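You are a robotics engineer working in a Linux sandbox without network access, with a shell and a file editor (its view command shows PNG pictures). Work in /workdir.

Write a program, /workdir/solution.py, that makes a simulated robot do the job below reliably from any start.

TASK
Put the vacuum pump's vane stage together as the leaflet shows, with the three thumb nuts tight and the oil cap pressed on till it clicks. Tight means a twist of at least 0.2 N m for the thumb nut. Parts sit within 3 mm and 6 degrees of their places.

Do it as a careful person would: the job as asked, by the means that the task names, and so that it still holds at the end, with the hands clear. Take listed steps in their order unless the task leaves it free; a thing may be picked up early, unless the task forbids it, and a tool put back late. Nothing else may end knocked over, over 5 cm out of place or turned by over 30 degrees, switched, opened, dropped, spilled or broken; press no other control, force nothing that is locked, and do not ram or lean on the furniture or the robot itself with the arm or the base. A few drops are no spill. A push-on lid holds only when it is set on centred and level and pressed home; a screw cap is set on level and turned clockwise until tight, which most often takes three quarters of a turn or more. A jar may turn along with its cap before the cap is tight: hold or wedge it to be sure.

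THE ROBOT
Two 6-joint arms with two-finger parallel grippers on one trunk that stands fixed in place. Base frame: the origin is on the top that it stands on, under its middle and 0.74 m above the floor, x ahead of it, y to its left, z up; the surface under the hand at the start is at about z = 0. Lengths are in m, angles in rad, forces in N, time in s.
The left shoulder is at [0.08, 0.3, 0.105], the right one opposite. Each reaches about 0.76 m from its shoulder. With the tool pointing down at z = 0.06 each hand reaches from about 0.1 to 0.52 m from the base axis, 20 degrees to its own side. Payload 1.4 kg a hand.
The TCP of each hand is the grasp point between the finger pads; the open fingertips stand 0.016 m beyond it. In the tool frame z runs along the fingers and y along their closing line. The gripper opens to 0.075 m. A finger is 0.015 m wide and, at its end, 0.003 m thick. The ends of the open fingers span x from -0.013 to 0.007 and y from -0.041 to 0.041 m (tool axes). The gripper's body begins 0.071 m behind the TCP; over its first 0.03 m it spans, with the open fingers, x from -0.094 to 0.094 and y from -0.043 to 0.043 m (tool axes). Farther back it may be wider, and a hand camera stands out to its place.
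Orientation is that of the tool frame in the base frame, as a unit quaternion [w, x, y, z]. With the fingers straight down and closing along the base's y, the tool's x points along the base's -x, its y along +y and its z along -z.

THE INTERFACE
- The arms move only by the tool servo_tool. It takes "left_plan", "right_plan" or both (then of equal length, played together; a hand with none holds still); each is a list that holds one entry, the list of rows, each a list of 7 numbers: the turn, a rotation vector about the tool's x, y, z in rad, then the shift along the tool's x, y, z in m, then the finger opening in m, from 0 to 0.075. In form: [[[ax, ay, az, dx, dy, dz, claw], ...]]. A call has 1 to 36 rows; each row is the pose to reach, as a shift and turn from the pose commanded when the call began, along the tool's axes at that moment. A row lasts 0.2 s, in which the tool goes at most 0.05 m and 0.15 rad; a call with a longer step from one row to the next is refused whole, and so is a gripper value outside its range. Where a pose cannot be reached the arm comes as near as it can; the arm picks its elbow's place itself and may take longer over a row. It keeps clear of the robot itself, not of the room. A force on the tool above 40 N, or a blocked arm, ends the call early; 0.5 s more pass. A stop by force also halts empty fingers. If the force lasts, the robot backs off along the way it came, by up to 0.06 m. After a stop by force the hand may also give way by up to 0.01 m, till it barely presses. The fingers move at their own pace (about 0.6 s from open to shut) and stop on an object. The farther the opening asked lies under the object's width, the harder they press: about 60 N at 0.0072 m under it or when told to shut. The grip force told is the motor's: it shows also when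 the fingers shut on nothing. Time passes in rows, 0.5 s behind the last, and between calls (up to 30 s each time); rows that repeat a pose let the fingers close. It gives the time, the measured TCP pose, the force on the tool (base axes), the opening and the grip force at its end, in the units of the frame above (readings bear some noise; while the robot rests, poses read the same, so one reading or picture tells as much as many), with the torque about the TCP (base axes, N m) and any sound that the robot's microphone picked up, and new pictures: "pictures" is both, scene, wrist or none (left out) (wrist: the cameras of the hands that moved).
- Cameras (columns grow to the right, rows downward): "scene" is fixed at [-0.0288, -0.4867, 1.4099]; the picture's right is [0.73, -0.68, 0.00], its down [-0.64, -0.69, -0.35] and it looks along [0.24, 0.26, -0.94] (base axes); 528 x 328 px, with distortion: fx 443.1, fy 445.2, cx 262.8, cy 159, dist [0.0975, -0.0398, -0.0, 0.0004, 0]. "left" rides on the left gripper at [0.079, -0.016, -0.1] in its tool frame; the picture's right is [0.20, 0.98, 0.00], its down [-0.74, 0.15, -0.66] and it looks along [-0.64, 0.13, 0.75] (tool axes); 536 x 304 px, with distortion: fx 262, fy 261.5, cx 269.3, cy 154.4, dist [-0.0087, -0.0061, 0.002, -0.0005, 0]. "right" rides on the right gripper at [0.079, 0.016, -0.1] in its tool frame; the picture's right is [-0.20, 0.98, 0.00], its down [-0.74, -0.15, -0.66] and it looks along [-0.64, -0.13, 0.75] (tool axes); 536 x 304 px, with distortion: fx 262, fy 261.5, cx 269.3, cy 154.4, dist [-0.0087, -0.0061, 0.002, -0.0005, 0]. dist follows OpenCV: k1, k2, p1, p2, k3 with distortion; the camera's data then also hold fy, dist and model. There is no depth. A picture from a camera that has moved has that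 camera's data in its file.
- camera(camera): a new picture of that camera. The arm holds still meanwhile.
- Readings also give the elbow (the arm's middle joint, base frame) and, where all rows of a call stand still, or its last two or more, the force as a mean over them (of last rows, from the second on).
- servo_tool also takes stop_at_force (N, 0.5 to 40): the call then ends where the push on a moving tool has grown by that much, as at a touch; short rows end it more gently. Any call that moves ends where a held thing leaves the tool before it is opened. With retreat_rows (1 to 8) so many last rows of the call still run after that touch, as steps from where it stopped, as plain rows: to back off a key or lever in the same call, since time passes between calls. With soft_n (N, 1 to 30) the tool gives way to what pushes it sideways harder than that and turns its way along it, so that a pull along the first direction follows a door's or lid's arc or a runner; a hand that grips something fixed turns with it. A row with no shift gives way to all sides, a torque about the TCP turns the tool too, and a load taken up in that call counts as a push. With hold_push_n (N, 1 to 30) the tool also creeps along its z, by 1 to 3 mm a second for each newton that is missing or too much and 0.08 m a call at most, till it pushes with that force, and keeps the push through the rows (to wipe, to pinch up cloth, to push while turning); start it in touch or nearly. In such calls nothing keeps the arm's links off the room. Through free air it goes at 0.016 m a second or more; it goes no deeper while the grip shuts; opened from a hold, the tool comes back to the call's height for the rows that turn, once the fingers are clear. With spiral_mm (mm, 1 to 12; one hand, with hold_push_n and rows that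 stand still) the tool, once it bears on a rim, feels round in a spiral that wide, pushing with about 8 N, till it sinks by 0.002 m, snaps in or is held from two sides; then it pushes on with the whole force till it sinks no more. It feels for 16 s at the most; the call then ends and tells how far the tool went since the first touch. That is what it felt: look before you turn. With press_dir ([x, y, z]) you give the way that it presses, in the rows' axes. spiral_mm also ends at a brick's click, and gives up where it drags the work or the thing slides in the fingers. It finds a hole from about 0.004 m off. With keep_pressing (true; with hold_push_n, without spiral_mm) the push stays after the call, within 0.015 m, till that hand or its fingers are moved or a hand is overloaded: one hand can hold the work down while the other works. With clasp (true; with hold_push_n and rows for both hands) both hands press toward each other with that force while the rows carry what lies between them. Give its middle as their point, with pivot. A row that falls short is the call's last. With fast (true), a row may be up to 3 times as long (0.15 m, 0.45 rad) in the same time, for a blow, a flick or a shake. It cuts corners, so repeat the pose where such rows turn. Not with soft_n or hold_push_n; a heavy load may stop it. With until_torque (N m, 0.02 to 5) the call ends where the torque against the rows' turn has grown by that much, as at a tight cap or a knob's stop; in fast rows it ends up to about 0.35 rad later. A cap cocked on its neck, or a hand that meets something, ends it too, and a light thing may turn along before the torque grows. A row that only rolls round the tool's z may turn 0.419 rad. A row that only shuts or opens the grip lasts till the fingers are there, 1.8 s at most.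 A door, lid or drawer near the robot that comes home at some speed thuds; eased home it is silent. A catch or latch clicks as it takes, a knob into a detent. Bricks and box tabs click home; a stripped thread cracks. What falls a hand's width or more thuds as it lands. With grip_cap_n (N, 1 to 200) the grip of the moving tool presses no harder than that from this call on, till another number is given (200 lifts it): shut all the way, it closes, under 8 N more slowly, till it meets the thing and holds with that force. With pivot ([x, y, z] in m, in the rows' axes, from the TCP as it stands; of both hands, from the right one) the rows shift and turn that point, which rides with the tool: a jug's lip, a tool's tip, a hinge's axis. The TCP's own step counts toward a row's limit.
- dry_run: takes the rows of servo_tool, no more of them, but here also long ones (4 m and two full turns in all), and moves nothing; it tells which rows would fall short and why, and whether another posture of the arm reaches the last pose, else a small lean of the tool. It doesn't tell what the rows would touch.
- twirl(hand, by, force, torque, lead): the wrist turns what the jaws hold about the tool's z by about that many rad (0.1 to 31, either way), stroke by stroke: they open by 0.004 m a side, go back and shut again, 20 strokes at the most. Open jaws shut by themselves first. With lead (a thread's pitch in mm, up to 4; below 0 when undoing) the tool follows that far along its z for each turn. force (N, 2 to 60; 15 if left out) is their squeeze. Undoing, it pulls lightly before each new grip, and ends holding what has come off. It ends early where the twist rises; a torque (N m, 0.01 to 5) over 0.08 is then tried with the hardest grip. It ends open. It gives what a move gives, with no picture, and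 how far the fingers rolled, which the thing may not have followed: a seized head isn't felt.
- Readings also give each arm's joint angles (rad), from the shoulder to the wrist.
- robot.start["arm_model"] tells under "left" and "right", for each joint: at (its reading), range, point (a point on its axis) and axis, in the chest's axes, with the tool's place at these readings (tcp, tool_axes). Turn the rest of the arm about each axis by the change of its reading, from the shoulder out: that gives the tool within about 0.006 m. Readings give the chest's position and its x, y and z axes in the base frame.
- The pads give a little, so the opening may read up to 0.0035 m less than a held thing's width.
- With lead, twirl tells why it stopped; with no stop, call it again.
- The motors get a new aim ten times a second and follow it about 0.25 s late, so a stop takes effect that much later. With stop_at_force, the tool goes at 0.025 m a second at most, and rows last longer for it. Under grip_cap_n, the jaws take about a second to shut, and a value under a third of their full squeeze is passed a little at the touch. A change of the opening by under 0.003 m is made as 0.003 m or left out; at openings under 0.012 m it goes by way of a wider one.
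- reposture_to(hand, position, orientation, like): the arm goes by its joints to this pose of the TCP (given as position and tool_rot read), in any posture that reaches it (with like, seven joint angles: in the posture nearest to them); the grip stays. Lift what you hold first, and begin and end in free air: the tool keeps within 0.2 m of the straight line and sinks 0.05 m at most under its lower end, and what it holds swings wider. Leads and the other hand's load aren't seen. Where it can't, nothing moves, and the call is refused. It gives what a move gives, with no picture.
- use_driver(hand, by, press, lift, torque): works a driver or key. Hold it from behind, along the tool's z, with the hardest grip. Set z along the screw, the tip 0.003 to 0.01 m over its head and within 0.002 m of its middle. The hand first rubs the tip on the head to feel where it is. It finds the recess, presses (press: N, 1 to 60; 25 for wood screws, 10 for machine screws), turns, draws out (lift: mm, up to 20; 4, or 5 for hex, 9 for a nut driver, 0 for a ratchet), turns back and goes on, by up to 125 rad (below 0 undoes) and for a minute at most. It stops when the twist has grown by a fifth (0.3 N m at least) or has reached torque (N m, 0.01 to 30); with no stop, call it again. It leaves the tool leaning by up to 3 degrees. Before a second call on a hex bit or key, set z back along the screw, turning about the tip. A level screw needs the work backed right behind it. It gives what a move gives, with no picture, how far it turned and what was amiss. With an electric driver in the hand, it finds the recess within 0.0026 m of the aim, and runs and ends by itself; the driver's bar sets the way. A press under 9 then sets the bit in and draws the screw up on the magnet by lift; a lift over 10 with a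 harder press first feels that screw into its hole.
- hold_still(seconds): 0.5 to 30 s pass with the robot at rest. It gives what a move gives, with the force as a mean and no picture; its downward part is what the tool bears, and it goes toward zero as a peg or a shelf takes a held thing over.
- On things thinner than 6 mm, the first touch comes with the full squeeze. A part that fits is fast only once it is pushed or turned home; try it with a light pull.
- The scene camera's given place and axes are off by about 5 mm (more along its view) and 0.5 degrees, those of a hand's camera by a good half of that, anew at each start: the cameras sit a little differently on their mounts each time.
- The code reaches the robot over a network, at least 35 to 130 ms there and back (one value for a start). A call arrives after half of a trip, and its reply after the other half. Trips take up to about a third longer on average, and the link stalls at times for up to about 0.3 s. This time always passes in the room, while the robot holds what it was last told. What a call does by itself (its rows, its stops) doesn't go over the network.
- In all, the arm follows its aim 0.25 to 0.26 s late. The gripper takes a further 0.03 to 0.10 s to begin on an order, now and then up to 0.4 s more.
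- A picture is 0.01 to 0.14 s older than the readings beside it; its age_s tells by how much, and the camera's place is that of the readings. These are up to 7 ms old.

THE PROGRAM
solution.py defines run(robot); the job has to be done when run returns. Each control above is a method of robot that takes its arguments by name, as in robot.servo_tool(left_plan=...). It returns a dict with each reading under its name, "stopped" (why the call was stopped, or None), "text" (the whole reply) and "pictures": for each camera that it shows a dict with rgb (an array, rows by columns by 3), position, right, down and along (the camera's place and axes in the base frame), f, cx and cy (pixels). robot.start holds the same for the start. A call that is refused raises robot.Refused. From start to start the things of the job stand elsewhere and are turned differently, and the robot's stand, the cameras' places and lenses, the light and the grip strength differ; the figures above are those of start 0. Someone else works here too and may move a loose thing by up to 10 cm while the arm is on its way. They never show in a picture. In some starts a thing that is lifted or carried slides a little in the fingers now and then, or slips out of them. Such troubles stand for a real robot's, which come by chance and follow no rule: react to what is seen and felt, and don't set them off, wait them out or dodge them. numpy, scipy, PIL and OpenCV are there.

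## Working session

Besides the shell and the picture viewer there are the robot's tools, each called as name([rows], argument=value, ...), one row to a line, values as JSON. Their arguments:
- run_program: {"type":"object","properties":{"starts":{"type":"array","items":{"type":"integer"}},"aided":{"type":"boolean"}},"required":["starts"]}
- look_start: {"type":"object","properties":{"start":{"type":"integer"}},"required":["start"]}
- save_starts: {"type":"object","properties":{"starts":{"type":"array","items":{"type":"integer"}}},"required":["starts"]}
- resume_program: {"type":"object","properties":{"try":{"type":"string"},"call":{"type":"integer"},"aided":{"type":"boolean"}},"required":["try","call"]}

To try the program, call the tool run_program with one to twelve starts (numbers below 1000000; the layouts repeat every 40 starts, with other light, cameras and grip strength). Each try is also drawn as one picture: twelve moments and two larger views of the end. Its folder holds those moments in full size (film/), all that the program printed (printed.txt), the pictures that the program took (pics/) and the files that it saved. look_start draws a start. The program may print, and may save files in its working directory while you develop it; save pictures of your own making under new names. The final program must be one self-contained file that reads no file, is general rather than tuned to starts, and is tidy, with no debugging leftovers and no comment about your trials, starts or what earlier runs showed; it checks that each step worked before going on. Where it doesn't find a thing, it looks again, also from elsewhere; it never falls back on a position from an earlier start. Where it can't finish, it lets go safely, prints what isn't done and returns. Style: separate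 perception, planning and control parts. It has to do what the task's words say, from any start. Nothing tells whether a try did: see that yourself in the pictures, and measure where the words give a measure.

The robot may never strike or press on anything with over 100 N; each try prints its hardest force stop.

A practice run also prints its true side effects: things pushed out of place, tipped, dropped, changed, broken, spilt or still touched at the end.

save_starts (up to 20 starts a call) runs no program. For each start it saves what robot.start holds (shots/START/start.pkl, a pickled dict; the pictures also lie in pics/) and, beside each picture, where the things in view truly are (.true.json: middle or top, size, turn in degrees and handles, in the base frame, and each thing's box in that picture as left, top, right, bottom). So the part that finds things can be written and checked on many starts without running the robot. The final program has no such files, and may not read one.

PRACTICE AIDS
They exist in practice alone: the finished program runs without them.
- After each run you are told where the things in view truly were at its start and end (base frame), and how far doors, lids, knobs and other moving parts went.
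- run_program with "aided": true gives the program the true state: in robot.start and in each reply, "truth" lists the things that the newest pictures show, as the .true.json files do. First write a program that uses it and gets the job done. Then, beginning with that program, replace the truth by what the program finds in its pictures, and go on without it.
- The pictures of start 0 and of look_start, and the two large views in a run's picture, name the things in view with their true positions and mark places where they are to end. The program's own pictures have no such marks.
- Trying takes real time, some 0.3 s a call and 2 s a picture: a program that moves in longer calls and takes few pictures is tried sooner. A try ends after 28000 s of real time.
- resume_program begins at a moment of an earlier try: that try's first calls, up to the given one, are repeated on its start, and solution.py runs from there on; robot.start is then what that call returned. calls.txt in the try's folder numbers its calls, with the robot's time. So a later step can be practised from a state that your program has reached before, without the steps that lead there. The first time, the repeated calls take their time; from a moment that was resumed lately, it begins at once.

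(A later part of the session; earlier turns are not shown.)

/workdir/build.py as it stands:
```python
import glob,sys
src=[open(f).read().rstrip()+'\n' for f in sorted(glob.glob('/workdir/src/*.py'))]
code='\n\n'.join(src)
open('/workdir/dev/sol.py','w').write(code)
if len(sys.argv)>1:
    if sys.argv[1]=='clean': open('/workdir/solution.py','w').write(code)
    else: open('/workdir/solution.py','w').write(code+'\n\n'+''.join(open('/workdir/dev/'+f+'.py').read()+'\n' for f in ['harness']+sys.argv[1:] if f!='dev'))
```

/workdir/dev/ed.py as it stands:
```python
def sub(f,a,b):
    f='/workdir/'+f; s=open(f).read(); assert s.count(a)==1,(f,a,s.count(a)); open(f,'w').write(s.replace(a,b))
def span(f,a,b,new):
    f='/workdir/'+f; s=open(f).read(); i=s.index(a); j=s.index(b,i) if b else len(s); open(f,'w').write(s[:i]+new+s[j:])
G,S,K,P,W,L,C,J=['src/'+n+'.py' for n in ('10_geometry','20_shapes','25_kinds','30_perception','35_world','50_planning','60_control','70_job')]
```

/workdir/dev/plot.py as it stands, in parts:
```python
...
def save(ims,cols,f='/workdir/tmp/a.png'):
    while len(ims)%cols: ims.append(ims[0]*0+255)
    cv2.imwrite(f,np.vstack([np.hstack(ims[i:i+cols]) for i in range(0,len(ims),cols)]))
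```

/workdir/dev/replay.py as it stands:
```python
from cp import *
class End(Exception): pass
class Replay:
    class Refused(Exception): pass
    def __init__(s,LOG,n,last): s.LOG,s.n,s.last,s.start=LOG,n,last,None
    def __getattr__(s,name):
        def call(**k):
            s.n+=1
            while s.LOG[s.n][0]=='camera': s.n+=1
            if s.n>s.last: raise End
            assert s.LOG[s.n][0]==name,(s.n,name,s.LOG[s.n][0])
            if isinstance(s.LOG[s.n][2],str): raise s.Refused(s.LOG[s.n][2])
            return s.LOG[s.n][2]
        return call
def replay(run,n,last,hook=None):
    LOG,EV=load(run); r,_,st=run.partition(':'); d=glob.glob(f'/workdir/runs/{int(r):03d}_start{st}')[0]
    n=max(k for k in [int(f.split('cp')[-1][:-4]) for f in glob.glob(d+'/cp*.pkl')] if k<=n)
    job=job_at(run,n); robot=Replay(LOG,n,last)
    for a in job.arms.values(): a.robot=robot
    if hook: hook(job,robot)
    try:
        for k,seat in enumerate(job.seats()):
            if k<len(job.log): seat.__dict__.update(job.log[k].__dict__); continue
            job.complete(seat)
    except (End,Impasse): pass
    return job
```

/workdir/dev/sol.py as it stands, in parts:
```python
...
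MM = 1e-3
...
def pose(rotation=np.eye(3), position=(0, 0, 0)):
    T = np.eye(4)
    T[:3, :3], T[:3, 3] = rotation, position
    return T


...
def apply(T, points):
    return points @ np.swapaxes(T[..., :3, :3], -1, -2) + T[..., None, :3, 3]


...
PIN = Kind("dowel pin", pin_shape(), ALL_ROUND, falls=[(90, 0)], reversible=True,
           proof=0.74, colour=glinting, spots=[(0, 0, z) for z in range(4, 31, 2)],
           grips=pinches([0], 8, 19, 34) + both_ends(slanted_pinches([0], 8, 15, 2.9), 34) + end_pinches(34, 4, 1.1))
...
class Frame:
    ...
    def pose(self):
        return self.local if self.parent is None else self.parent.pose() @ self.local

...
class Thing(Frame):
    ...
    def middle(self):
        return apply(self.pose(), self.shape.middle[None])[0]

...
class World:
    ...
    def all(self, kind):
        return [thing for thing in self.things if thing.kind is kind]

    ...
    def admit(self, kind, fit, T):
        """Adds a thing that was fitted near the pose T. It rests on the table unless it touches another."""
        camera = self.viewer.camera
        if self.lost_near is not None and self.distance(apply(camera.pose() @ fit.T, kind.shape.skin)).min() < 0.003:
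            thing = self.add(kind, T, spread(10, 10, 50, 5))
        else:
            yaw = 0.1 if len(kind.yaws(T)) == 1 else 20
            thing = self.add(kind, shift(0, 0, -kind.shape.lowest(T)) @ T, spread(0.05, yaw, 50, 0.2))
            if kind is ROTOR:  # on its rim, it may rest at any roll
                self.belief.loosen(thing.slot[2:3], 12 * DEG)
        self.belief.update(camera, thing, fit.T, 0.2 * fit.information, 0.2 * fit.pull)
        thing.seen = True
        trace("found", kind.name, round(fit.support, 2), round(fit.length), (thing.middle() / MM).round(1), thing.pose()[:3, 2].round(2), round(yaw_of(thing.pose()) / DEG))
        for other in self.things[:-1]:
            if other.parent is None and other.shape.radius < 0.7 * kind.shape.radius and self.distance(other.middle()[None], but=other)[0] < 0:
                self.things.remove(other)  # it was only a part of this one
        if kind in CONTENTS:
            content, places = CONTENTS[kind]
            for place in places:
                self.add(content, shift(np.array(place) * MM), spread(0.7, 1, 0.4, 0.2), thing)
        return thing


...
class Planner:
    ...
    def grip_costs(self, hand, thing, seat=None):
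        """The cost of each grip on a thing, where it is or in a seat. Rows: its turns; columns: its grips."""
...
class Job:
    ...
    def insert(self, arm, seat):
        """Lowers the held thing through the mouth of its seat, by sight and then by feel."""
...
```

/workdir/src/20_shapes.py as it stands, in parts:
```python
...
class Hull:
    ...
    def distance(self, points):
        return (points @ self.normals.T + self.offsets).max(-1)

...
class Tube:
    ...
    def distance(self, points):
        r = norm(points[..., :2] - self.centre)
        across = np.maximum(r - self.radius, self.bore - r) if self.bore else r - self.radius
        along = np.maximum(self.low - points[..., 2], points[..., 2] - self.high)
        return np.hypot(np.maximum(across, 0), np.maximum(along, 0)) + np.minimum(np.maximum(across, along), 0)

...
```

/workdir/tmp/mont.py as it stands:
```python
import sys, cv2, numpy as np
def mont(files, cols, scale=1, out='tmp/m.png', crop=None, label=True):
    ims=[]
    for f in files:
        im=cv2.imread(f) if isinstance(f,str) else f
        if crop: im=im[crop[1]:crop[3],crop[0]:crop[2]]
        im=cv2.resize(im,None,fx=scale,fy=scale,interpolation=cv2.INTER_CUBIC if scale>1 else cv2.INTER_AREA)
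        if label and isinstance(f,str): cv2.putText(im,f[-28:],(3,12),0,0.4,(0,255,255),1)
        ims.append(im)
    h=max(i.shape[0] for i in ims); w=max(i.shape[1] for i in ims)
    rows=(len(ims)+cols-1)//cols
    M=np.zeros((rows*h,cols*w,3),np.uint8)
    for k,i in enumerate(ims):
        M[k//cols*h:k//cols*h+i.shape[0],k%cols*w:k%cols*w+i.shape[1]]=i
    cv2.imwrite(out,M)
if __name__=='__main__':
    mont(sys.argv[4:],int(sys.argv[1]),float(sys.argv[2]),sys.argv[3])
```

run_program(starts=[49,50,51,53,55,56,57,59], aided=true)

```text
start 49: the program ran to its end; ended at 790 s after 280 calls; force stops 0; side effects: none; picture: runs/040_start49/film.png
truly, at the start (base frame, m): dowel pin middle [0.38, 0.282, 0.021], turned -90.0 degrees; dowel pin middle [0.38, 0.238, 0.021], turned -90.0 degrees; slotted rotor middle [0.573, 0.072, 0.014], turned -8.0 degrees; stator ring middle [0.462, 0.038, 0.014], turned 61.0 degrees; end cover middle [0.121, -0.105, 0.016], turned -12.0 degrees; thumb nut middle [0.148, 0.077, 0.011], turned -178.0 degrees; thumb nut middle [0.284, -0.281, 0.011], turned 161.0 degrees; thumb nut middle [0.425, -0.217, 0.011], turned -27.0 degrees; oil cap middle [0.416, -0.123, 0.008], turned 152.0 degrees; leaflet middle [0.56, -0.275, 0.133], turned -91.0 degrees; oil can middle [0.66, 0.45, 0.093], turned -75.0 degrees; parts bin middle [0.62, -0.63, 0.063], turned -92.0 degrees
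truly, at the end (base frame, m): slotted rotor middle [0.297, -0.05, 0.066], turned 0.0 degrees; stator ring middle [0.374, 0.013, 0.045], turned -12.0 degrees; vane middle [0.23, -0.233, 0.018], turned 0.0 degrees; vane middle [0.23, -0.271, 0.018], turned 0.0 degrees; vane middle [0.23, -0.309, 0.018], turned 0.0 degrees; vane middle [0.23, -0.347, 0.018], turned 0.0 degrees; end cover middle [0.121, -0.105, 0.016], turned -12.0 degrees; thumb nut middle [0.148, 0.077, 0.011], turned -178.0 degrees; thumb nut middle [0.284, -0.281, 0.011], turned 161.0 degrees; thumb nut middle [0.425, -0.217, 0.011], turned -27.0 degrees; oil cap middle [0.416, -0.123, 0.008], turned 152.0 degrees; leaflet middle [0.56, -0.275, 0.133], turned -91.0 degrees
dowel pin: it slipped out of the fingers
dowel pin: the fingers missed it
dowel pin: it is not where it seemed to be
stator ring: it slipped out of the fingers
olution.py", line 2024, in search
    raise Impasse("found no " + ", no ".join(kind.name for kind in kinds))
<run_path>.Impasse: found no stator ring

Not done: 1 x stator ring, 4 x vane, 1 x end cover, 3 x thumb nut, 1 x oil cap.

start 50: the program ran to its end; ended at 702 s after 246 calls; force stops 0; side effects: none; picture: runs/040_start50/film.png
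truly, at the start (base frame, m): dowel pin middle [0.38, 0.332, 0.021], turned -90.0 degrees; dowel pin middle [0.38, 0.288, 0.021], turned -90.0 degrees; stator ring middle [0.132, -0.109, 0.014], turned -56.0 degrees; vane middle [0.23, -0.297, 0.018], turned 0.0 degrees; end cover middle [0.357, -0.324, 0.016], turned 172.0 degrees; thumb nut middle [0.446, 0.012, 0.011], turned 88.0 degrees; thumb nut middle [0.176, 0.039, 0.011], turned -175.0 degrees; thumb nut middle [0.441, -0.066, 0.011], turned -95.0 degrees; oil cap middle [0.372, 0.178, 0.008], turned 14.0 degrees; leaflet middle [0.615, -0.166, 0.133], turned -95.0 degrees; oil can middle [0.66, 0.5, 0.093], turned -75.0 degrees; parts bin middle [0.62, -0.58, 0.063], turned -92.0 degrees
truly, at the end (base frame, m): slotted rotor middle [0.297, 0.0, 0.066], turned -180.0 degrees; stator ring middle [0.156, -0.065, 0.047], turned -103.0 degrees; vane middle [0.23, -0.297, 0.018], turned 0.0 degrees; end cover middle [0.357, -0.324, 0.016], turned 172.0 degrees; thumb nut middle [0.446, 0.012, 0.011], turned 88.0 degrees; thumb nut middle [0.176, 0.039, 0.011], turned -175.0 degrees; thumb nut middle [0.441, -0.066, 0.011], turned -95.0 degrees; oil cap middle [0.372, 0.178, 0.008], turned 14.0 degrees
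dowel pin: it slipped out of the fingers
rotor: it is not where it seemed to be
stator ring: it slipped out of the fingers
olution.py", line 2024, in search
    raise Impasse("found no " + ", no ".join(kind.name for kind in kinds))
<run_path>.Impasse: found no stator ring

Not done: 1 x stator ring, 4 x vane, 1 x end cover, 3 x thumb nut, 1 x oil cap.

start 51: the program ran to its end; ended at 551 s after 235 calls; force stops 0; side effects: none; picture: runs/040_start51/film.png
truly, at the start (base frame, m): dowel pin middle [0.38, 0.282, 0.021], turned -90.0 degrees; dowel pin middle [0.38, 0.238, 0.021], turned -90.0 degrees; slotted rotor middle [0.118, -0.075, 0.014], turned 54.0 degrees; stator ring middle [0.575, 0.264, 0.014], turned 58.0 degrees; vane middle [0.23, -0.233, 0.018], turned 0.0 degrees; vane middle [0.23, -0.271, 0.018], turned 0.0 degrees; vane middle [0.23, -0.309, 0.018], turned 0.0 degrees; vane middle [0.23, -0.347, 0.018], turned 0.0 degrees; end cover middle [0.443, -0.343, 0.016], turned 112.0 degrees; thumb nut middle [0.331, -0.219, 0.011], turned 86.0 degrees; thumb nut middle [0.409, -0.222, 0.011], turned 79.0 degrees; thumb nut middle [0.176, -0.199, 0.011], turned 89.0 degrees; leaflet middle [0.629, -0.264, 0.133], turned -92.0 degrees; oil can middle [0.66, 0.45, 0.093], turned -75.0 degrees; parts bin middle [0.62, -0.63, 0.063], turned -92.0 degrees
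truly, at the end (base frame, m): dowel pin middle [0.323, -0.009, 0.057], turned -140.0 degrees; slotted rotor middle [0.297, -0.05, 0.066], turned 90.0 degrees; stator ring middle [0.309, -0.05, 0.066], turned -90.0 degrees; vane middle [0.23, -0.233, 0.018], turned 0.0 degrees; vane middle [0.23, -0.271, 0.018], turned 0.0 degrees; vane middle [0.23, -0.309, 0.018], turned 0.0 degrees; vane middle [0.23, -0.347, 0.018], turned 0.0 degrees; end cover middle [0.295, -0.058, 0.096], turned 150.0 degrees; thumb nut middle [0.331, -0.219, 0.011], turned 86.0 degrees; thumb nut middle [0.409, -0.222, 0.011], turned 79.0 degrees; thumb nut middle [0.176, -0.199, 0.011], turned 89.0 degrees; oil cap middle [0.29, 0.056, 0.008], turned -61.0 degrees
dowel pin: it slipped out of the fingers
dowel pin: no grip on it is left to try
stator ring: it is not where it seemed to be
stator ring: it slipped out of the fingers
end cover: it slipped out of the fingers
Not done: 4 x vane, 3 x thumb nut, 1 x oil cap.

start 53: the program ran to its end; ended at 463 s after 193 calls; force stops 0; side effects: none; picture: runs/040_start53/film.png
truly, at the start (base frame, m): dowel pin middle [0.38, 0.232, 0.021], turned -90.0 degrees; dowel pin middle [0.38, 0.188, 0.021], turned -90.0 degrees; slotted rotor middle [0.512, 0.162, 0.014], turned 57.0 degrees; stator ring middle [0.206, 0.092, 0.014], turned 128.0 degrees; end cover middle [0.403, -0.422, 0.016], turned 123.0 degrees; thumb nut middle [0.185, -0.112, 0.011], turned 36.0 degrees; thumb nut middle [0.404, -0.177, 0.011], turned 119.0 degrees; thumb nut middle [0.318, -0.301, 0.011], turned 126.0 degrees; oil cap middle [0.403, 0.107, 0.008], turned 106.0 degrees; leaflet middle [0.633, -0.299, 0.133], turned -93.0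 degrees; oil can middle [0.66, 0.4, 0.093], turned -75.0 degrees
truly, at the end (base frame, m): slotted rotor middle [0.297, -0.1, 0.066], turned 0.0 degrees; stator ring middle [0.309, -0.1, 0.066], turned -90.0 degrees; end cover middle [0.296, -0.092, 0.096], turned 30.0 degrees; thumb nut middle [0.185, -0.112, 0.011], turned 36.0 degrees; thumb nut middle [0.404, -0.177, 0.011], turned 119.0 degrees; thumb nut middle [0.318, -0.301, 0.011], turned 126.0 degrees; oil cap middle [0.403, 0.107, 0.008], turned 106.0 degrees
dowel pin: it slipped out of the fingers
dowel pin: no grip on it is left to try
stator ring: it slipped out of the fingers
end cover: it slipped out of the fingers
Not done: 4 x vane, 3 x thumb nut, 1 x oil cap.

start 55: the program ran to its end; ended at 652 s after 291 calls; force stops 0; side effects: none; picture: runs/040_start55/film.png
truly, at the start (base frame, m): dowel pin middle [0.38, 0.232, 0.021], turned -90.0 degrees; dowel pin middle [0.38, 0.188, 0.021], turned -90.0 degrees; slotted rotor middle [0.241, 0.167, 0.014], turned -34.0 degrees; stator ring middle [0.445, 0.028, 0.014], turned 21.0 degrees; end cover middle [0.333, -0.379, 0.016], turned 37.0 degrees; thumb nut middle [0.303, 0.07, 0.011], turned 20.0 degrees; thumb nut middle [0.251, 0.013, 0.011], turned -127.0 degrees; thumb nut middle [0.174, -0.026, 0.011], turned -141.0 degrees; oil cap middle [0.465, -0.139, 0.008], turned -6.0 degrees; leaflet middle [0.618, -0.306, 0.133], turned -88.0 degrees; oil can middle [0.66, 0.4, 0.093], turned -75.0 degrees
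truly, at the end (base frame, m): dowel pin middle [0.323, -0.059, 0.057], turned -31.0 degrees; slotted rotor middle [0.297, -0.1, 0.066], turned 0.0 degrees; stator ring middle [0.31, -0.1, 0.066], turned 90.0 degrees; vane middle [0.23, -0.283, 0.018], turned 0.0 degrees; vane middle [0.23, -0.321, 0.018], turned 0.0 degrees; vane middle [0.23, -0.359, 0.018], turned 0.0 degrees; vane middle [0.23, -0.397, 0.018], turned 0.0 degrees; end cover middle [0.295, -0.108, 0.096], turned 150.0 degrees; thumb nut middle [0.302, 0.072, 0.011], turned 21.0 degrees; thumb nut middle [0.251, 0.013, 0.011], turned -127.0 degrees; thumb nut middle [0.174, -0.026, 0.011], turned -141.0 degrees; oil cap middle [0.465, -0.139, 0.008], turned -6.0 degrees; leaflet middle [0.618, -0.306, 0.133], turned -88.0 degrees
dowel pin: it slipped out of the fingers
dowel pin: it does not go in
dowel pin: the fingers missed it
dowel pin: it is not where it seemed to be
stator ring: it slipped out of the fingers
stator ring: it sticks on the way in
end cover: it slipped out of the fingers
Not done: 4 x vane, 3 x thumb nut, 1 x oil cap.

start 56: the program ran to its end; ended at 647 s after 260 calls; force stops 0; side effects: none; picture: runs/040_start56/film.png
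truly, at the start (base frame, m): dowel pin middle [0.38, 0.232, 0.021], turned -90.0 degrees; dowel pin middle [0.38, 0.188, 0.021], turned -90.0 degrees; slotted rotor middle [0.205, 0.102, 0.014], turned -97.0 degrees; stator ring middle [0.536, 0.094, 0.014], turned 25.0 degrees; vane middle [0.23, -0.283, 0.018], turned 0.0 degrees; vane middle [0.23, -0.321, 0.018], turned 0.0 degrees; vane middle [0.23, -0.359, 0.018], turned 0.0 degrees; vane middle [0.23, -0.397, 0.018], turned 0.0 degrees; end cover middle [0.333, -0.392, 0.016], turned 130.0 degrees; thumb nut middle [0.415, -0.262, 0.011], turned -23.0 degrees; thumb nut middle [0.188, -0.182, 0.011], turned -101.0 degrees; thumb nut middle [0.185, -0.015, 0.011], turned -85.0 degrees; oil cap middle [0.099, 0.155, 0.008], turned -140.0 degrees; leaflet middle [0.552, -0.33, 0.133], turned -92.0 degrees; oil can middle [0.66, 0.4, 0.093], turned -75.0 degrees
truly, at the end (base frame, m): dowel pin middle [0.323, -0.059, 0.057], turned -136.0 degrees; dowel pin middle [0.37, -0.098, 0.004], turned -2.0 degrees; slotted rotor middle [0.205, 0.102, 0.014], turned -97.0 degrees; stator ring middle [0.536, 0.094, 0.014], turned 25.0 degrees; vane middle [0.23, -0.283, 0.018], turned 0.0 degrees; vane middle [0.23, -0.321, 0.018], turned 0.0 degrees; vane middle [0.23, -0.359, 0.018], turned 0.0 degrees; vane middle [0.23, -0.397, 0.018], turned 0.0 degrees; end cover middle [0.333, -0.392, 0.016], turned 130.0 degrees; thumb nut middle [0.415, -0.262, 0.011], turned -23.0 degrees; thumb nut middle [0.188, -0.182, 0.011], turned -101.0 degrees; thumb nut middle [0.185, -0.015, 0.011], turned -85.0 degrees; oil cap middle [0.099, 0.155, 0.008], turned -140.0 degrees; leaflet middle [0.553, -0.335, 0.133], turned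 -93.0 degrees
dowel pin: it slipped out of the fingers
dowel pin: it is not where it seemed to be
dowel pin: no grip on it is left to try
dowel pin: the fingers missed it
dowel pin: no grip on it is left to try
dowel pin: the fingers missed it
dowel pin: no grip on it is left to try
dowel pin: the fingers missed it
dowel pin: no grip on it is left to try
dowel pin: the fingers missed it
dowel pin: no grip on it is left to try
dowel pin: the fingers missed it
^^^^^^^^^^^^^^^^^^^^^^^^
  File "solution.py", line 1903, in persist
    raise Impasse(f"{name}: giving up")
<run_path>.Impasse: dowel pin: giving up

Not done: 1 x dowel pin, 1 x rotor, 1 x stator ring, 4 x vane, 1 x end cover, 3 x thumb nut, 1 x oil cap.

start 57: the program ran to its end; ended at 301 s after 94 calls; force stops 0; side effects: none; picture: runs/040_start57/film.png
truly, at the start (base frame, m): dowel pin middle [0.38, 0.232, 0.021], turned -90.0 degrees; dowel pin middle [0.38, 0.188, 0.021], turned -90.0 degrees; slotted rotor middle [0.291, 0.284, 0.014], turned 27.0 degrees; stator ring middle [0.252, 0.097, 0.014], turned -86.0 degrees; vane middle [0.23, -0.283, 0.018], turned 0.0 degrees; vane middle [0.23, -0.321, 0.018], turned 0.0 degrees; vane middle [0.23, -0.359, 0.018], turned 0.0 degrees; vane middle [0.23, -0.397, 0.018], turned 0.0 degrees; end cover middle [0.338, -0.535, 0.016], turned 130.0 degrees; thumb nut middle [0.41, 0.003, 0.011], turned -79.0 degrees; thumb nut middle [0.415, -0.114, 0.011], turned -138.0 degrees; thumb nut middle [0.425, -0.046, 0.011], turned 113.0 degrees; oil cap middle [0.13, -0.087, 0.008], turned 132.0 degrees; leaflet middle [0.571, -0.259, 0.133], turned -91.0 degrees; oil can middle [0.66, 0.4, 0.093], turned -75.0 degrees
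truly, at the end (base frame, m): dowel pin middle [0.368, 0.008, 0.004], turned -29.0 degrees; slotted rotor middle [0.291, 0.284, 0.014], turned 27.0 degrees; stator ring middle [0.252, 0.097, 0.014], turned -86.0 degrees; vane middle [0.23, -0.283, 0.018], turned 0.0 degrees; vane middle [0.23, -0.321, 0.018], turned 0.0 degrees; vane middle [0.23, -0.359, 0.018], turned 0.0 degrees; vane middle [0.23, -0.397, 0.018], turned 0.0 degrees; end cover middle [0.338, -0.535, 0.016], turned 130.0 degrees; thumb nut middle [0.41, 0.003, 0.011], turned -79.0 degrees; thumb nut middle [0.415, -0.114, 0.011], turned -138.0 degrees; thumb nut middle [0.425, -0.046, 0.011], turned 113.0 degrees; oil cap middle [0.13, -0.087, 0.008], turned 132.0 degrees; leaflet middle [0.571, -0.259, 0.133], turned -91.0 degrees
dowel pin: it slipped out of the fingers
dowel pin: there is no way to grip it
dowel pin: there is no way to grip it
dowel pin: there is no way to grip it
dowel pin: there is no way to grip it
dowel pin: there is no way to grip it
dowel pin: there is no way to grip it
dowel pin: there is no way to grip it
dowel pin: there is no way to grip it
dowel pin: there is no way to grip it
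dowel pin: there is no way to grip it
dowel pin: there is no way to grip it
^^^^^^^^^^^^^^^^^^^^^^^^
  File "solution.py", line 1903, in persist
    raise Impasse(f"{name}: giving up")
<run_path>.Impasse: dowel pin: giving up

Not done: 1 x dowel pin, 1 x rotor, 1 x stator ring, 4 x vane, 1 x end cover, 3 x thumb nut, 1 x oil cap.

start 59: the program ran to its end; ended at 469 s after 198 calls; force stops 0; side effects: none; picture: runs/040_start59/film.png
truly, at the start (base frame, m): dowel pin middle [0.38, 0.432, 0.021], turned -90.0 degrees; dowel pin middle [0.38, 0.388, 0.021], turned -90.0 degrees; slotted rotor middle [0.523, 0.337, 0.014], turned 87.0 degrees; stator ring middle [0.107, 0.128, 0.014], turned 80.0 degrees; end cover middle [0.33, -0.325, 0.016], turned 118.0 degrees; thumb nut middle [0.415, 0.02, 0.011], turned -22.0 degrees; thumb nut middle [0.283, -0.085, 0.011], turned -111.0 degrees; thumb nut middle [0.402, 0.223, 0.011], turned 142.0 degrees; oil cap middle [0.322, -0.033, 0.008], turned 163.0 degrees; leaflet middle [0.569, -0.132, 0.133], turned -95.0 degrees; parts bin middle [0.62, -0.48, 0.063], turned -92.0 degrees; oil can middle [0.66, 0.6, 0.093], turned -75.0 degrees
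truly, at the end (base frame, m): dowel pin middle [0.323, 0.059, 0.057], turned 145.0 degrees; slotted rotor middle [0.297, 0.1, 0.066], turned 0.0 degrees; stator ring middle [0.309, 0.1, 0.066], turned -90.0 degrees; end cover middle [0.295, 0.092, 0.096], turned 149.0 degrees; thumb nut middle [0.415, 0.02, 0.011], turned -22.0 degrees; thumb nut middle [0.283, -0.085, 0.011], turned -111.0 degrees; thumb nut middle [0.402, 0.223, 0.011], turned 142.0 degrees; oil cap middle [0.322, -0.033, 0.008], turned 163.0 degrees
dowel pin: it slipped out of the fingers
dowel pin: no grip on it is left to try
dowel pin: it slipped out of the fingers
stator ring: it slipped out of the fingers
end cover: it slipped out of the fingers
Not done: 4 x vane, 3 x thumb nut, 1 x oil cap.
```

```bash
cd /workdir; N=40 dev/drep 40; for s in 49 50; do python dev/view.py 2>/dev/null; done; ls runs/040_start49/film | head -20
```

```text
== start49
[68] TRUTH []|[71] found pin 1.16 86 [322 57 3] |[83] TROUBLE the fingers missed it|[86] TROUBLE it is not where it seemed to be|[90] found pin 1.22 104 [319 58. 3] |[142] DONE pin|[159] DONE rotor|[167] TRUTH [([0.374, 0.013, 0.045], 41, -12.0)]| job.complete(seat); job.log.append(seat); say('DONE',seat.kind.name); checkpoint(job)|
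== start50
[71] TRUTH [([0.425, 0.207, 0.004], 90, -156.0)]|[74] found pin 1.24 100 [433 200 3] |[97] DONE pin|[101] TROUBLE it is not where it seemed to be|[103] found rotor 0.89 510 [274 358 14. ] [ 0. -0. 1.] 50|[120] DONE rotor|[130] TRUTH [([0.156, -0.065, 0.047], 90, -103.0)]| job.complete(seat); job.log.append(seat); say('DONE',seat.kind.name); checkpoint(job)|
== start51
[52] TRUTH [([0.382, -0.038, 0.004], 90, -180.0), ([0.323, -0.009, 0.057], 1, -140.0)]|[55] found pin 0.99 100 [396 -39 3] |[82] TROUBLE no grip on it is left to try|[131] DONE pin|[145] DONE rotor|[151] TROUBLE it is not where it seemed to be|[164] found stator ring 0.75 1057 [590 214. 14. ] |[177] TRUTH [([0.433, 0.094, 0.014], 0, 19.0)]|[180] found stator ring 0.75 1220 [448 100 14] |[200] DONE stator ring|[210] TRUTH [([0.437, -0.287, 0.016], 0, 135.0)]|[213] found end cover 0.84 570 [ 472 -278. 15] |[233] DONE end cover|
== start53
[53] TRUTH []|[56] found pin 1.09 84 [433 135 3] |[65] TROUBLE no grip on it is left to try|[112] DONE pin|[131] DONE rotor|[139] TRUTH [([0.211, 0.085, 0.014], 0, 142.0)]|[142] found stator ring 0.71 1201 [211 83 14] |[162] DONE stator ring|[172] TRUTH [([0.355, -0.234, 0.016], 0, 79.0)]|[175] found end cover 0.85 712 [ 362 -235 15] |[191] DONE end cover|
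== start55
[50] TRUTH [([0.334, 0.081, 0.004], 90, 149.0)]|[63] found pin 1.12 94 [322 75 3] |[117] TROUBLE it does not go in|[131] TROUBLE the fingers missed it|[137] TROUBLE it is not where it seemed to be|[140] found pin 1.26 102 [ 410 -206 3] |[176] DONE pin|[195] DONE rotor|[205] TRUTH []|[208] found stator ring 0.78 1109 [528 -41 14. ] |[230] TROUBLE it sticks on the way in|[256] DONE stator ring|[266] TRUTH [([0.368, -0.224, 0.02], 5, 35.0)]|[272] found end cover 0.81 604 [ 374 -232 15] [ 0.04 -0.08 1. ] 5|[289] DONE end cover|
== start56
[69] TRUTH [([0.323, -0.059, 0.057], 1, -136.0), ([0.372, -0.106, 0.004], 90, -3.0)]|[84] found pin 0.77 72 [227 -31 16] |[90] TROUBLE it is not where it seemed to be|[96] found pin 0.79 56 [ 222. -168 11] |[100] phantom|[122] found pin 0.78 46 [493 105 43. ] [ 0. -0.01 1. ] 0|[128] found pin 0.98 52 [ 358 -117 2] |[144] TROUBLE no grip on it is left to try|[157] TROUBLE the fingers missed it|[170] TROUBLE no grip on it is left to try|[183] TROUBLE the fingers missed it|[196] TROUBLE no grip on it is left to try|[209] TROUBLE the fingers missed it|[222] TROUBLE no grip on it is left to try|[235] TROUBLE the fingers missed it|[248] TROUBLE no grip on it is left to try|[258] TROUBLE the fingers missed it| job.complete(seat); job.log.append(seat); say('DONE',seat.kind.name); checkpoint(job)|
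== start57
[54] TRUTH [([0.368, 0.008, 0.004], 90, -29.0)]|[57] found pin 1.06 96 [371. 8 2. ] |[61] TROUBLE there is no way to grip it|[65] TROUBLE there is no way to grip it|[68] TROUBLE there is no way to grip it|[71] TROUBLE there is no way to grip it|[74] TROUBLE there is no way to grip it|[77] TROUBLE there is no way to grip it|[80] TROUBLE there is no way to grip it|[83] TROUBLE there is no way to grip it|[86] TROUBLE there is no way to grip it|[89] TROUBLE there is no way to grip it|[92] TROUBLE there is no way to grip it| job.complete(seat); job.log.append(seat); say('DONE',seat.kind.name); checkpoint(job)|
== start59
[48] TRUTH [([0.323, 0.141, 0.057], 2, 45.0), ([0.466, 0.294, 0.004], 90, -128.0)]|[52] found pin 1.02 102 [476 286 3] |[59] TROUBLE no grip on it is left to try|[76] found pin 0.93 94 [476 248 3] |[114] DONE pin|[129] DONE rotor|[139] found stator ring 0.75 1126 [121 124 14] |[165] DONE stator ring|[173] TRUTH [([0.379, -0.265, 0.016], 0, 125.0)]|[178] found end cover 0.79 810 [ 384 -256 15] |[196] DONE end cover|
00_0s.png
01_27s.png
02_69s.png
03_97s.png
04_134s.png
05_196s.png
06_253s.png
07_361s.png
08_438s.png
09_550s.png
10_760s.png
11_790s.png
```

```bash
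cd /workdir && cat dev/view.py | head -60; python - <<'E'
from PIL import Image
import glob
ims=[Image.open(sorted(glob.glob(f'/workdir/runs/040_start{s}/film/*.png'))[-1]) for s in (49,50,56,57)]
print(ims[0].size)
w,h=ims[0].size
m=Image.new('RGB',(2*w,2*h))
for k,i in enumerate(ims): m.paste(i,((k%2)*w,(k//2)*h))
m.save('/workdir/tmp/a.png')
E
```

```text
import sys,pickle; sys.path.insert(0,'/workdir/dev'); sys.path.insert(0,'/workdir/tmp')
from sol import *
import sol
from mont import mont
KIND={v.name:v for v in vars(sol).values() if isinstance(v,Kind)}
def load(run):
    import glob
    r,_,st=str(run).partition(':')
    import os
    d=glob.glob(f'/workdir/runs/{int(r):03d}_start{st or "*"}')[0]
    if os.path.exists(d+'/log.pkl'): return pickle.load(open(d+'/log.pkl','rb'))
    def items(f):
        f=open(f,'rb'); out=[]
        while True:
            try: out.append(pickle.load(f))
            except Exception: return out
    LOG=items(d+'/calls.pkl'); LOG[0][1]['n0']=int(open(d+'/n0').read()) if os.path.exists(d+'/n0') else 0
    return LOG,items(d+'/events.pkl')
def picof(LOG,n):
    off=getattr(LOG,'off',0); P=LOG[n][2]['pictures']; h=[k for k in P if k!='scene'][0]; return P[h],h
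def blockers(e):
    return [((KIND[n].shape if n else finger_shape(e['gap'],-.0164 if e['hand']=='left' else .0164)),P) for n,P in e['blockers']]
def show(LOG,EV,n,s=1.5,w=800,h=456,at=None,marks=True,n0=0,gamma=.8):
    p,hand=picof(LOG,n-n0); pic=Picture(p,48); c=np.array([268,152.])
    E=[e for e in EV if e['ev']=='sight' and e['n']==n]
    if at is not None:
        c=pic.project(apply(inverse(Hand(Belief(),hand).camera.local),np.array([[0,0,at]])))[0]
    M=np.array([[-s,0,w/2+c[0]*s],[0,-s,h/2+c[1]*s]],float)
    im=cv2.warpAffine((255*(p['rgb'][:,:,::-1]/255.)**gamma).astype(np.uint8),M,(w,h),flags=cv2.INTER_LANCZOS4)
    for e in E if marks else []:
        o=Outline(pic,KIND[e['name']].shape,e['fit'],blockers(e))
        col=(0,0,255) if e['support']<.45 else (0,255,255) if e['held'] else (0,200,0)
        for u in o.at(e['fit'])[0]@M[:,:2].T+M[:,2]: cv2.circle(im,(int(u[0]*4),int(u[1]*4)),3,col,-1,cv2.LINE_AA,2)
    cv2.putText(im,str(n),(4,16),0,.55,(255,0,255),2); return im
if __name__=='__main__':
    import argparse
    a=argparse.ArgumentParser(); a.add_argument('run'); a.add_argument('ns',nargs='+',type=int); a.add_argument('-s',type=float,default=1.2); a.add_argument('-z',type=float); a.add_argument('-c',type=int,default=3); a.add_argument('-n',action='store_true'); a.add_argument('-W',type=int); a.add_argument('-H',type=int)
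    a=a.parse_args(); LOG,EV=load(a.run); n0=LOG[0][1].get('n0',0)
    w,h=(int(536*a.s),int(304*a.s)) if a.z is None else (a.W or 520,a.H or 420)
    mont([show(LOG,EV,n,a.s,w,h,None if a.z is None else a.z*MM,not a.n,n0) for n in a.ns if isinstance(LOG[n-n0][2],dict) and set(LOG[n-n0][2].get("pictures") or ())-{"scene"}],a.c,1,'/workdir/tmp/a.png')
(640, 400)
```

View /workdir/tmp/a.png

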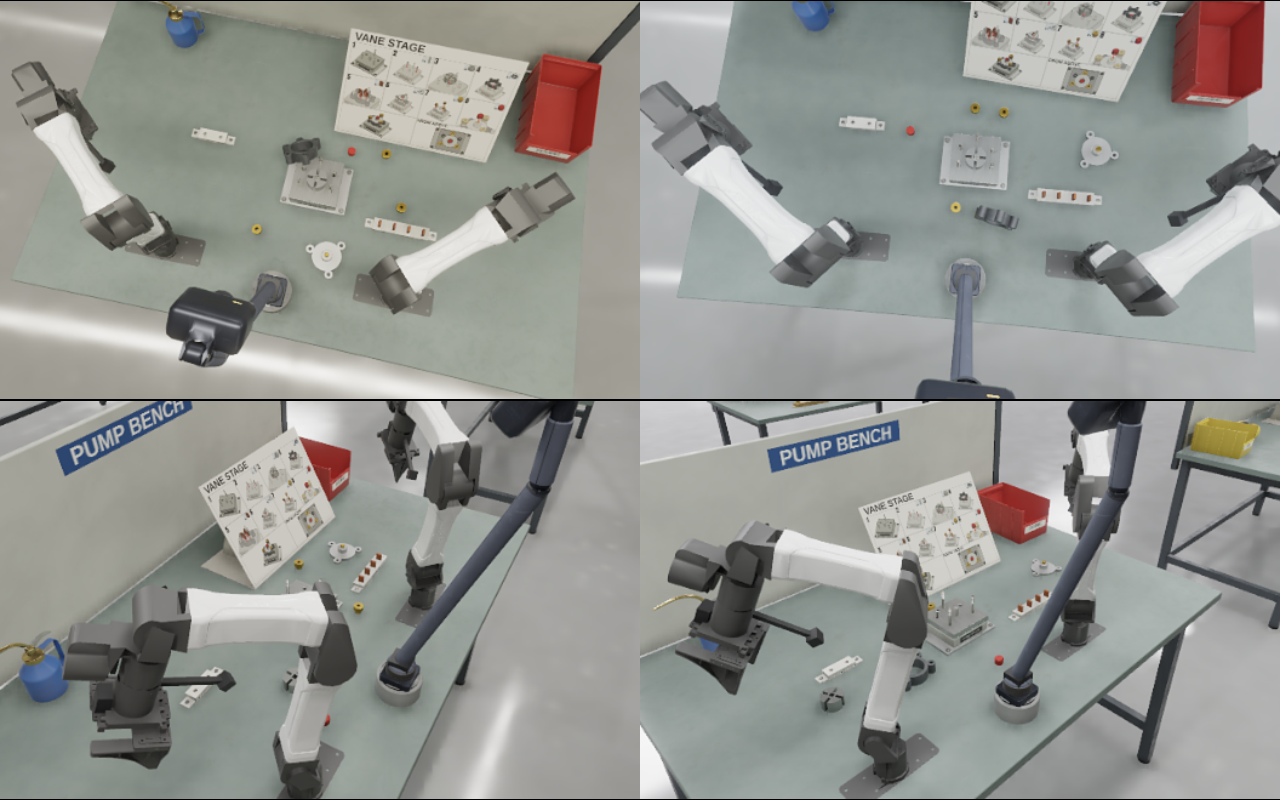

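```bash
cd /workdir && grep -v "  see \|  dry\|servo_tool\|reposture" runs/040_start56/trace.txt | awk -F'[][]' '$2>=128 && $2<=185' | cut -c1-150; python dev/view.py 40:56 128 131 141 153 155 -c 3 -s 1; cp tmp/a.png tmp/b.png; python dev/view.py 40:57 57 60 65 -c 3 -s 1; python - <<'E'
from PIL import Image
a,b=Image.open('/workdir/tmp/b.png'),Image.open('/workdir/tmp/a.png')
m=Image.new('RGB',(max(a.width,b.width),a.height+b.height)); m.paste(a,(0,0)); m.paste(b,(0,a.height)); m.save('/workdir/tmp/a.png')
E
sed -n '/def pump_shape/,/return/p;/def ring_shape/,/return/p;/def cover_shape/,/return/p' src/20_shapes.py
```

```text
[128] found dowel pin 0.98 52 [ 358.7 -117.8    2.4] [-0.16 -0.98 -0.11] -10
[136] grip dowel pin right yaw -4 pitch -9 0 34 aside 0.0 open 38 room 1 0.06
[141] grip dowel pin right yaw -5 pitch 1 0 34 aside 0.0 open 38 room -1 0.075
[144] TROUBLE no grip on it is left to try
[149] fish out dowel pin right [ 357. -110.    7.] [  0.     5.     0.     0.81 -16.39  14.01]
[150] at grip [ 0.69 -0.01 -0.86 -1.78 -3.11 13.4 ]
[152] at grip [-0.16 -0.17  0.5   0.09  0.39 -0.73]
[152] at grip [-0.16 -0.17  0.5  -1.26  0.42 14.21]
[153] at grip [-0.15 -0.25 -0.15 -2.    0.71  2.02]
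[154] at grip [-0.02 -0.16  0.48 -1.54  0.64  1.92]
[155] at grip [-0.03 -0.21  0.47 -1.57  0.59  1.88]
[156] at grip [-0.02 -0.23  0.45 -1.56  0.55  1.86]
[157] TROUBLE the fingers missed it
[162] grip dowel pin right yaw -5 pitch -9 0 34 aside 0.0 open 38 room -1 0.06
[167] grip dowel pin right yaw -5 pitch 1 0 34 aside 0.0 open 38 room -1 0.075
[170] TROUBLE no grip on it is left to try
[175] fish out dowel pin right [ 356. -114.    7.] [ 7.99  4.99  0.35  0.81 13.89 18.94]
[176] at grip [ 0.57 -0.34 -0.72 -1.8  -2.77 12.46]
[178] at grip [-0.16  0.26  0.36  1.8   1.08  0.32]
[178] at grip [-0.16  0.26  0.36  0.58 -0.98 15.13]
[179] at grip [ 0.02 -0.06 -0.07  0.13 -0.76  2.32]
[180] at grip [-0.02 -0.07 -0.    0.12 -0.74  2.37]
[181] at grip [-0.03 -0.08 -0.05  0.14 -0.83  2.33]
[182] at grip [ 0.02 -0.09  0.04  0.08 -0.77  2.34]
[183] TROUBLE the fingers missed it
def pump_shape():
    """The origin is the middle of the bolt circle, on top of the plate."""
    s = Shape()
    s.block(-61, 61, -62, 62, -15.3, 0, foot=True)
    s.block(-59.5, 59.5, -60.7, 60.7, -44.3, -15.3, top=False)
    s.block(-65, 65, -88, 88, -PLATE_MM, -44.3, uprights=False)
    s.block(SHAFT[0] - 4.6, SHAFT[0] + 4.6, -4.6, 4.6, 0, 24.5)
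    for x, y in itertools.product((-55, 55), (-76, 76)):
        s.cylinder(x, y, 6.5, -44.3, -39, top=False, sides=False)
    for x, y in STUDS:
        s.cylinder(x, y, 3.9, 0, STUD_MM)
    for x, y in DOWELS:
        s.circle(x, y, 0, 4.77)
    return s.finish()
def ring_shape():
    s = Shape()
    lugged_disc(s, 38.1, 30.3, STAGE_MM, STUDS + DOWELS, 10.15, 4.9)
    s.circle(0, 0, STAGE_MM, 30.3)
    s.circle(0, 0, 0, 30.3)
    return s.finish()
def cover_shape():
    s = Shape()
    lugged_disc(s, 38.2, 0, COVER_MM, STUDS, 10.8, 4.5)
    s.cylinder(0, 0, 13, COVER_MM, 23.2, foot=True)
    s.cylinder(0, 0, 5.9, 23.2, 31, foot=True)
    return s.finish()
```

View /workdir/tmp/a.png

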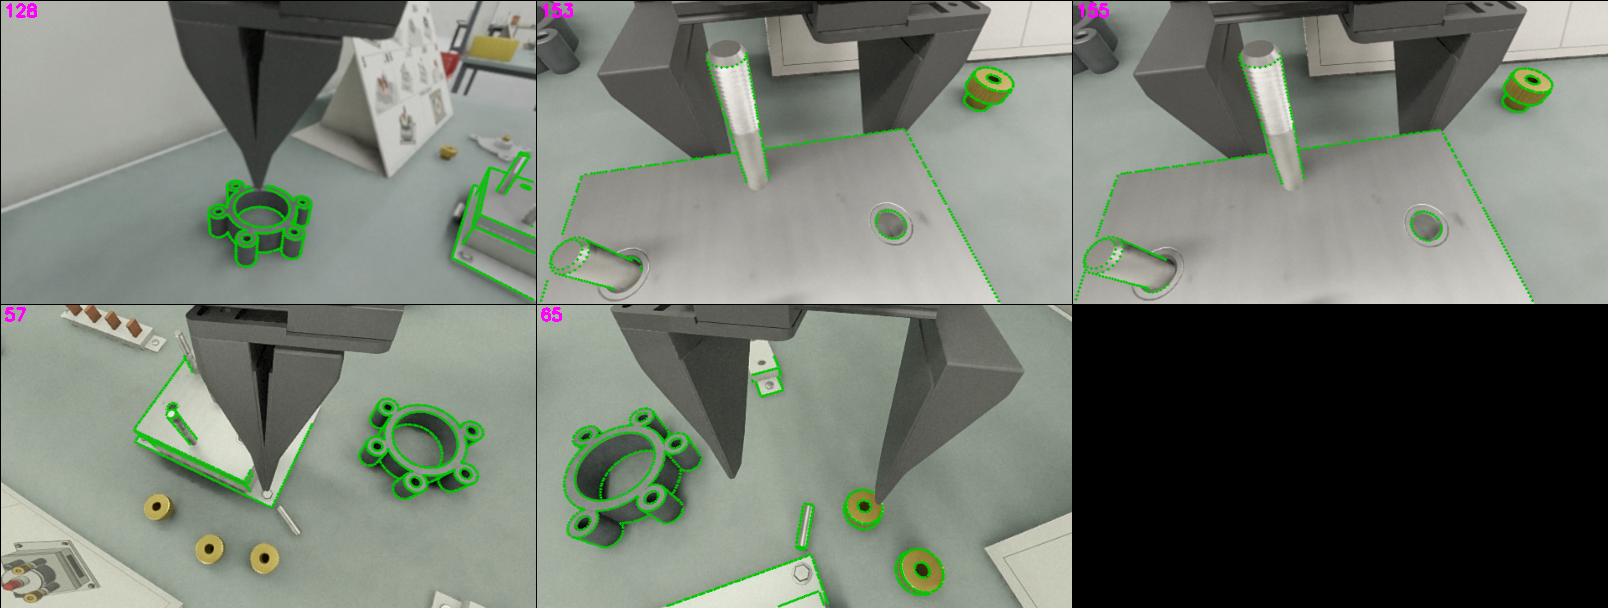

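```bash
cd /workdir && cat > tmp/e2.py <<'E'
import sys; sys.path.insert(0,'/workdir/dev')
from ed import *
sub(W,'''It rests on the table unless it touches another."""''','''It rests on the table unless it overhangs another."""''')
sub(W,'''        if self.lost_near is not None and self.distance(apply(camera.pose() @ fit.T, kind.shape.skin)).min() < 0.003:
''','''        footprint = apply(camera.pose() @ fit.T, kind.shape.skin) * [1, 1, 0] + 4 * MM * Z
        if self.lost_near is not None and self.distance(footprint).min() < -2 * MM:
''')
E
python tmp/e2.py; python build.py; sed -n '/^class Hull/,/^def pump_shape/p' src/20_shapes.py; cat > tmp/r4.py <<'E'
import sys,time,pickle; sys.path.insert(0,'/workdir/dev')
from replay import *
def hook(job,robot):
    def tr(w,*a):
        if w in('found','phantom','TROUBLE','grip','fish out','MOVED'): print(robot.n,w,*a)
    sol.trace=tr
for r,a,b in (('40:57',50,60),('40:56',60,135)):
    try: job=replay(r,a,b,hook)
    except AssertionError as e: print(e); continue
    t=[t for t in job.world.all(PIN) if not t.fitted]; print([(x.middle()*1e3,x.pose()[:3,2]) for x in t])
    for h in job.world.hands.values(): c=job.planner.grip_costs(h,t[0]); print(h.name,np.isfinite(c).sum(),c.min())
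E
python tmp/r4.py
```

```text
class Hull:
    """A convex solid."""

    def __init__(self, corners):
        self.corners = np.array(corners, float)
        planes = np.unique(ConvexHull(self.corners).equations.round(7), axis=0)
        self.normals, self.offsets = planes[:, :3], planes[:, 3]

    def distance(self, points):
        return (points @ self.normals.T + self.offsets).max(-1)

    def hides(self, points, eye, grow):
        height = points @ self.normals.T + self.offsets - grow
        rate = (eye - points) @ self.normals.T
        crossing = -height / np.where(abs(rate) < 1e-12, 1e-12, rate)
        entry = np.where(rate <= -1e-12, crossing, 0).max(1)
        leave = np.where(rate > -1e-12, crossing, 1).min(1)
        return np.maximum(entry, 0) < np.minimum(leave, 1)


class Tube:
    """An upright cylinder, hollow if it has a bore."""

    def __init__(self, x, y, radius, bore, low, high):
        self.centre, self.radius, self.bore, self.low, self.high = np.array([x, y]), radius, bore, low, high
        self.corners = np.array([[x + radius * np.cos(a), y + radius * np.sin(a), z]
                                 for a in np.arange(8) * np.pi / 4 for z in (low, high)])

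    def distance(self, points):
        r = norm(points[..., :2] - self.centre)
        across = np.maximum(r - self.radius, self.bore - r) if self.bore else r - self.radius
        along = np.maximum(self.low - points[..., 2], points[..., 2] - self.high)
        return np.hypot(np.maximum(across, 0), np.maximum(along, 0)) + np.minimum(np.maximum(across, along), 0)

    def hides(self, points, eye, grow):
        ray = eye - points
        rise = np.where(abs(ray[:, 2]) < 1e-12, 1e-12, ray[:, 2])
        a, b = (self.low - grow - points[:, 2]) / rise, (self.high + grow - points[:, 2]) / rise
        entry, leave = np.maximum(np.minimum(a, b), 0), np.minimum(np.maximum(a, b), 1)
        start, way = points[:, :2] - self.centre, ray[:, :2]
        nearest = np.clip(-(start * way).sum(1) / np.maximum((way * way).sum(1), 1e-12), entry, leave)
        r_near, r_in, r_out = (norm(start + t[:, None] * way) for t in (nearest, entry, leave))
        in_wall = np.maximum(r_in, r_out) > self.bore - grow if self.bore else True
        return (entry < leave) & (r_near < self.radius + grow) & in_wall


class Shape:
    """Solids, sharp edges (as points 1 mm apart), and what shows only against the background: the
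    sides of upright cylinders, and the far half of their rounded rims."""

    def __init__(self):
        self.solids, self.sides, self.rounded = [], [], []
        self.points, self.tangents = np.zeros((0, 3)), np.zeros((0, 3))

    def add_edge(self, points, tangents):
        self.points = np.r_[self.points, points * MM]
        self.tangents = np.r_[self.tangents, tangents]

    def line(self, *corners):
        for a, b in zip(np.array(corners[:-1], float), np.array(corners[1:], float)):
            t = np.arange(0.75, norm(b - a) - 0.5, 1.0)[:, None]
            self.add_edge(a + t * unit(b - a), np.tile(unit(b - a), (len(t), 1)))

    def rectangle(self, x0, x1, y0, y1, z):
        self.line((x0, y0, z), (x1, y0, z), (x1, y1, z), (x0, y1, z), (x0, y0, z))

    def circle(self, x, y, z, radius, outside=()):
        """A level circle, less its arcs that lie inside the discs (x, y, radius)."""
        a = np.linspace(0, 2 * np.pi, int(2 * np.pi * radius), endpoint=False)
        points = np.c_[x + radius * np.cos(a), y + radius * np.sin(a), z + 0 * a]
        keep = np.ones(len(a), bool)
        for disc in outside:
            keep &= norm(points[:, :2] - disc[:2]) > disc[2] - 0.01
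        self.add_edge(points[keep], np.c_[-np.sin(a), np.cos(a), 0 * a][keep])

    def block(self, x0, x1, y0, y1, z0, z1, top=True, uprights=True, foot=False):
        self.solids.append(Hull(np.array(list(itertools.product((x0, x1), (y0, y1), (z0, z1)))) * MM))
        for z in [z1] * top + [z0] * foot:
            self.rectangle(x0, x1, y0, y1, z)
        for x, y in itertools.product((x0, x1), (y0, y1)) if uprights else ():
            self.line((x, y, z0), (x, y, z1))

    def cylinder(self, x, y, radius, z0, z1, bore=0.0, top=True, foot=False, sides=True, outside=()):
        self.solids.append(Tube(*np.array([x, y, radius, bore, z0, z1]) * MM))
        for z in [z1] * top + [z0] * foot:
            self.circle(x, y, z, radius, outside)
        if sides:
            self.sides.append(self.solids[-1])

    def finish(self):
        self.corners = np.concatenate([solid.corners for solid in self.solids])
        self.middle = (self.corners.min(0) + self.corners.max(0)) / 2
        self.radius = norm(self.corners - self.middle).max()
        self.skin = np.r_[self.corners, self.points[::8]]
        return self

    def edges(self, eye):
        """Edge points and their directions as seen from eye, whether hidden or not."""
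        points, tangents = [self.points], [self.tangents]
        for tube in self.sides:
            away = eye[:2] - tube.centre
            spread = np.arccos(min(1.0, tube.radius / max(norm(away), 1e-9)))
            z = np.arange(tube.low + 0.75 * MM, tube.high - 0.5 * MM, MM)
            for a in np.arctan2(away[1], away[0]) + np.array([-spread, spread]):
                rim = tube.centre + tube.radius * np.array([np.cos(a), np.sin(a)])
                points.append(np.c_[np.tile(rim, (len(z), 1)), z])
                tangents.append(np.tile(Z, (len(z), 1)))
            if tube in self.rounded:
                a = np.arctan2(away[1], away[0]) + np.arange(spread, 2 * np.pi - spread, MM / tube.radius)
                points.append(np.c_[tube.centre + tube.radius * np.c_[np.cos(a), np.sin(a)], tube.high + 0 * a])
                tangents.append(np.c_[-np.sin(a), np.cos(a), 0 * a])
        return np.concatenate(points), np.concatenate(tangents)

    def hides(self, points, eye, grow):
        hidden = np.zeros(len(points), bool)
        for solid in self.solids:
            hidden |= solid.hides(points, eye, grow)
        return hidden

    def distance(self, points):
        return np.min([solid.distance(points) for solid in self.solids], axis=0)

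    def lowest(self, T):
        return apply(T, self.corners)[:, 2].min()


def on_bolt_circle(*degrees):
    return [(47.0 * np.cos(a * DEG), 47.0 * np.sin(a * DEG)) for a in degrees]


STUDS = on_bolt_circle(0, 120, 240)
DOWELS = on_bolt_circle(60, 300)
SHAFT = (-3.0, 0.0)
PLATE_MM, STUD_MM, STAGE_MM, COVER_MM = 52.0, 51.0, 28.0, 8.5
PIN_PLACES = [(0, -22, 4), (0, 22, 4)]
VANE_PLACES = [(0, y, 4) for y in (-57, -19, 19, 57)]


def pump_shape():
47 grip dowel pin left yaw -60 pitch 29 30 8 aside 0.0 open 24 room 9 0.03
dowel pin: it slipped out of the fingers
53 TROUBLE it slipped out of the fingers
57 found dowel pin 1.06 96 [371.2   8.8   3.9] [-0.38 -0.92 -0.  ] -22
[(array([371.14,   9.23,   3.89]), array([-0.46, -0.89, -0.  ]))]
left 12 3.5687064015195173
right 8 3.871874260826227
62 grip dowel pin left yaw -31 pitch 29 30 8 aside 0.0 open 24 room 9 0.03
dowel pin: it slipped out of the fingers
68 TROUBLE it slipped out of the fingers
84 found dowel pin 0.76 72 [227.4 -31.6  16.9] [-0.01 -1.    0.01] -1
88 phantom
(93, 'reposture_to', 'servo_tool')
```

```bash
cd /workdir && python build.py full
```

```text
(no output)
```

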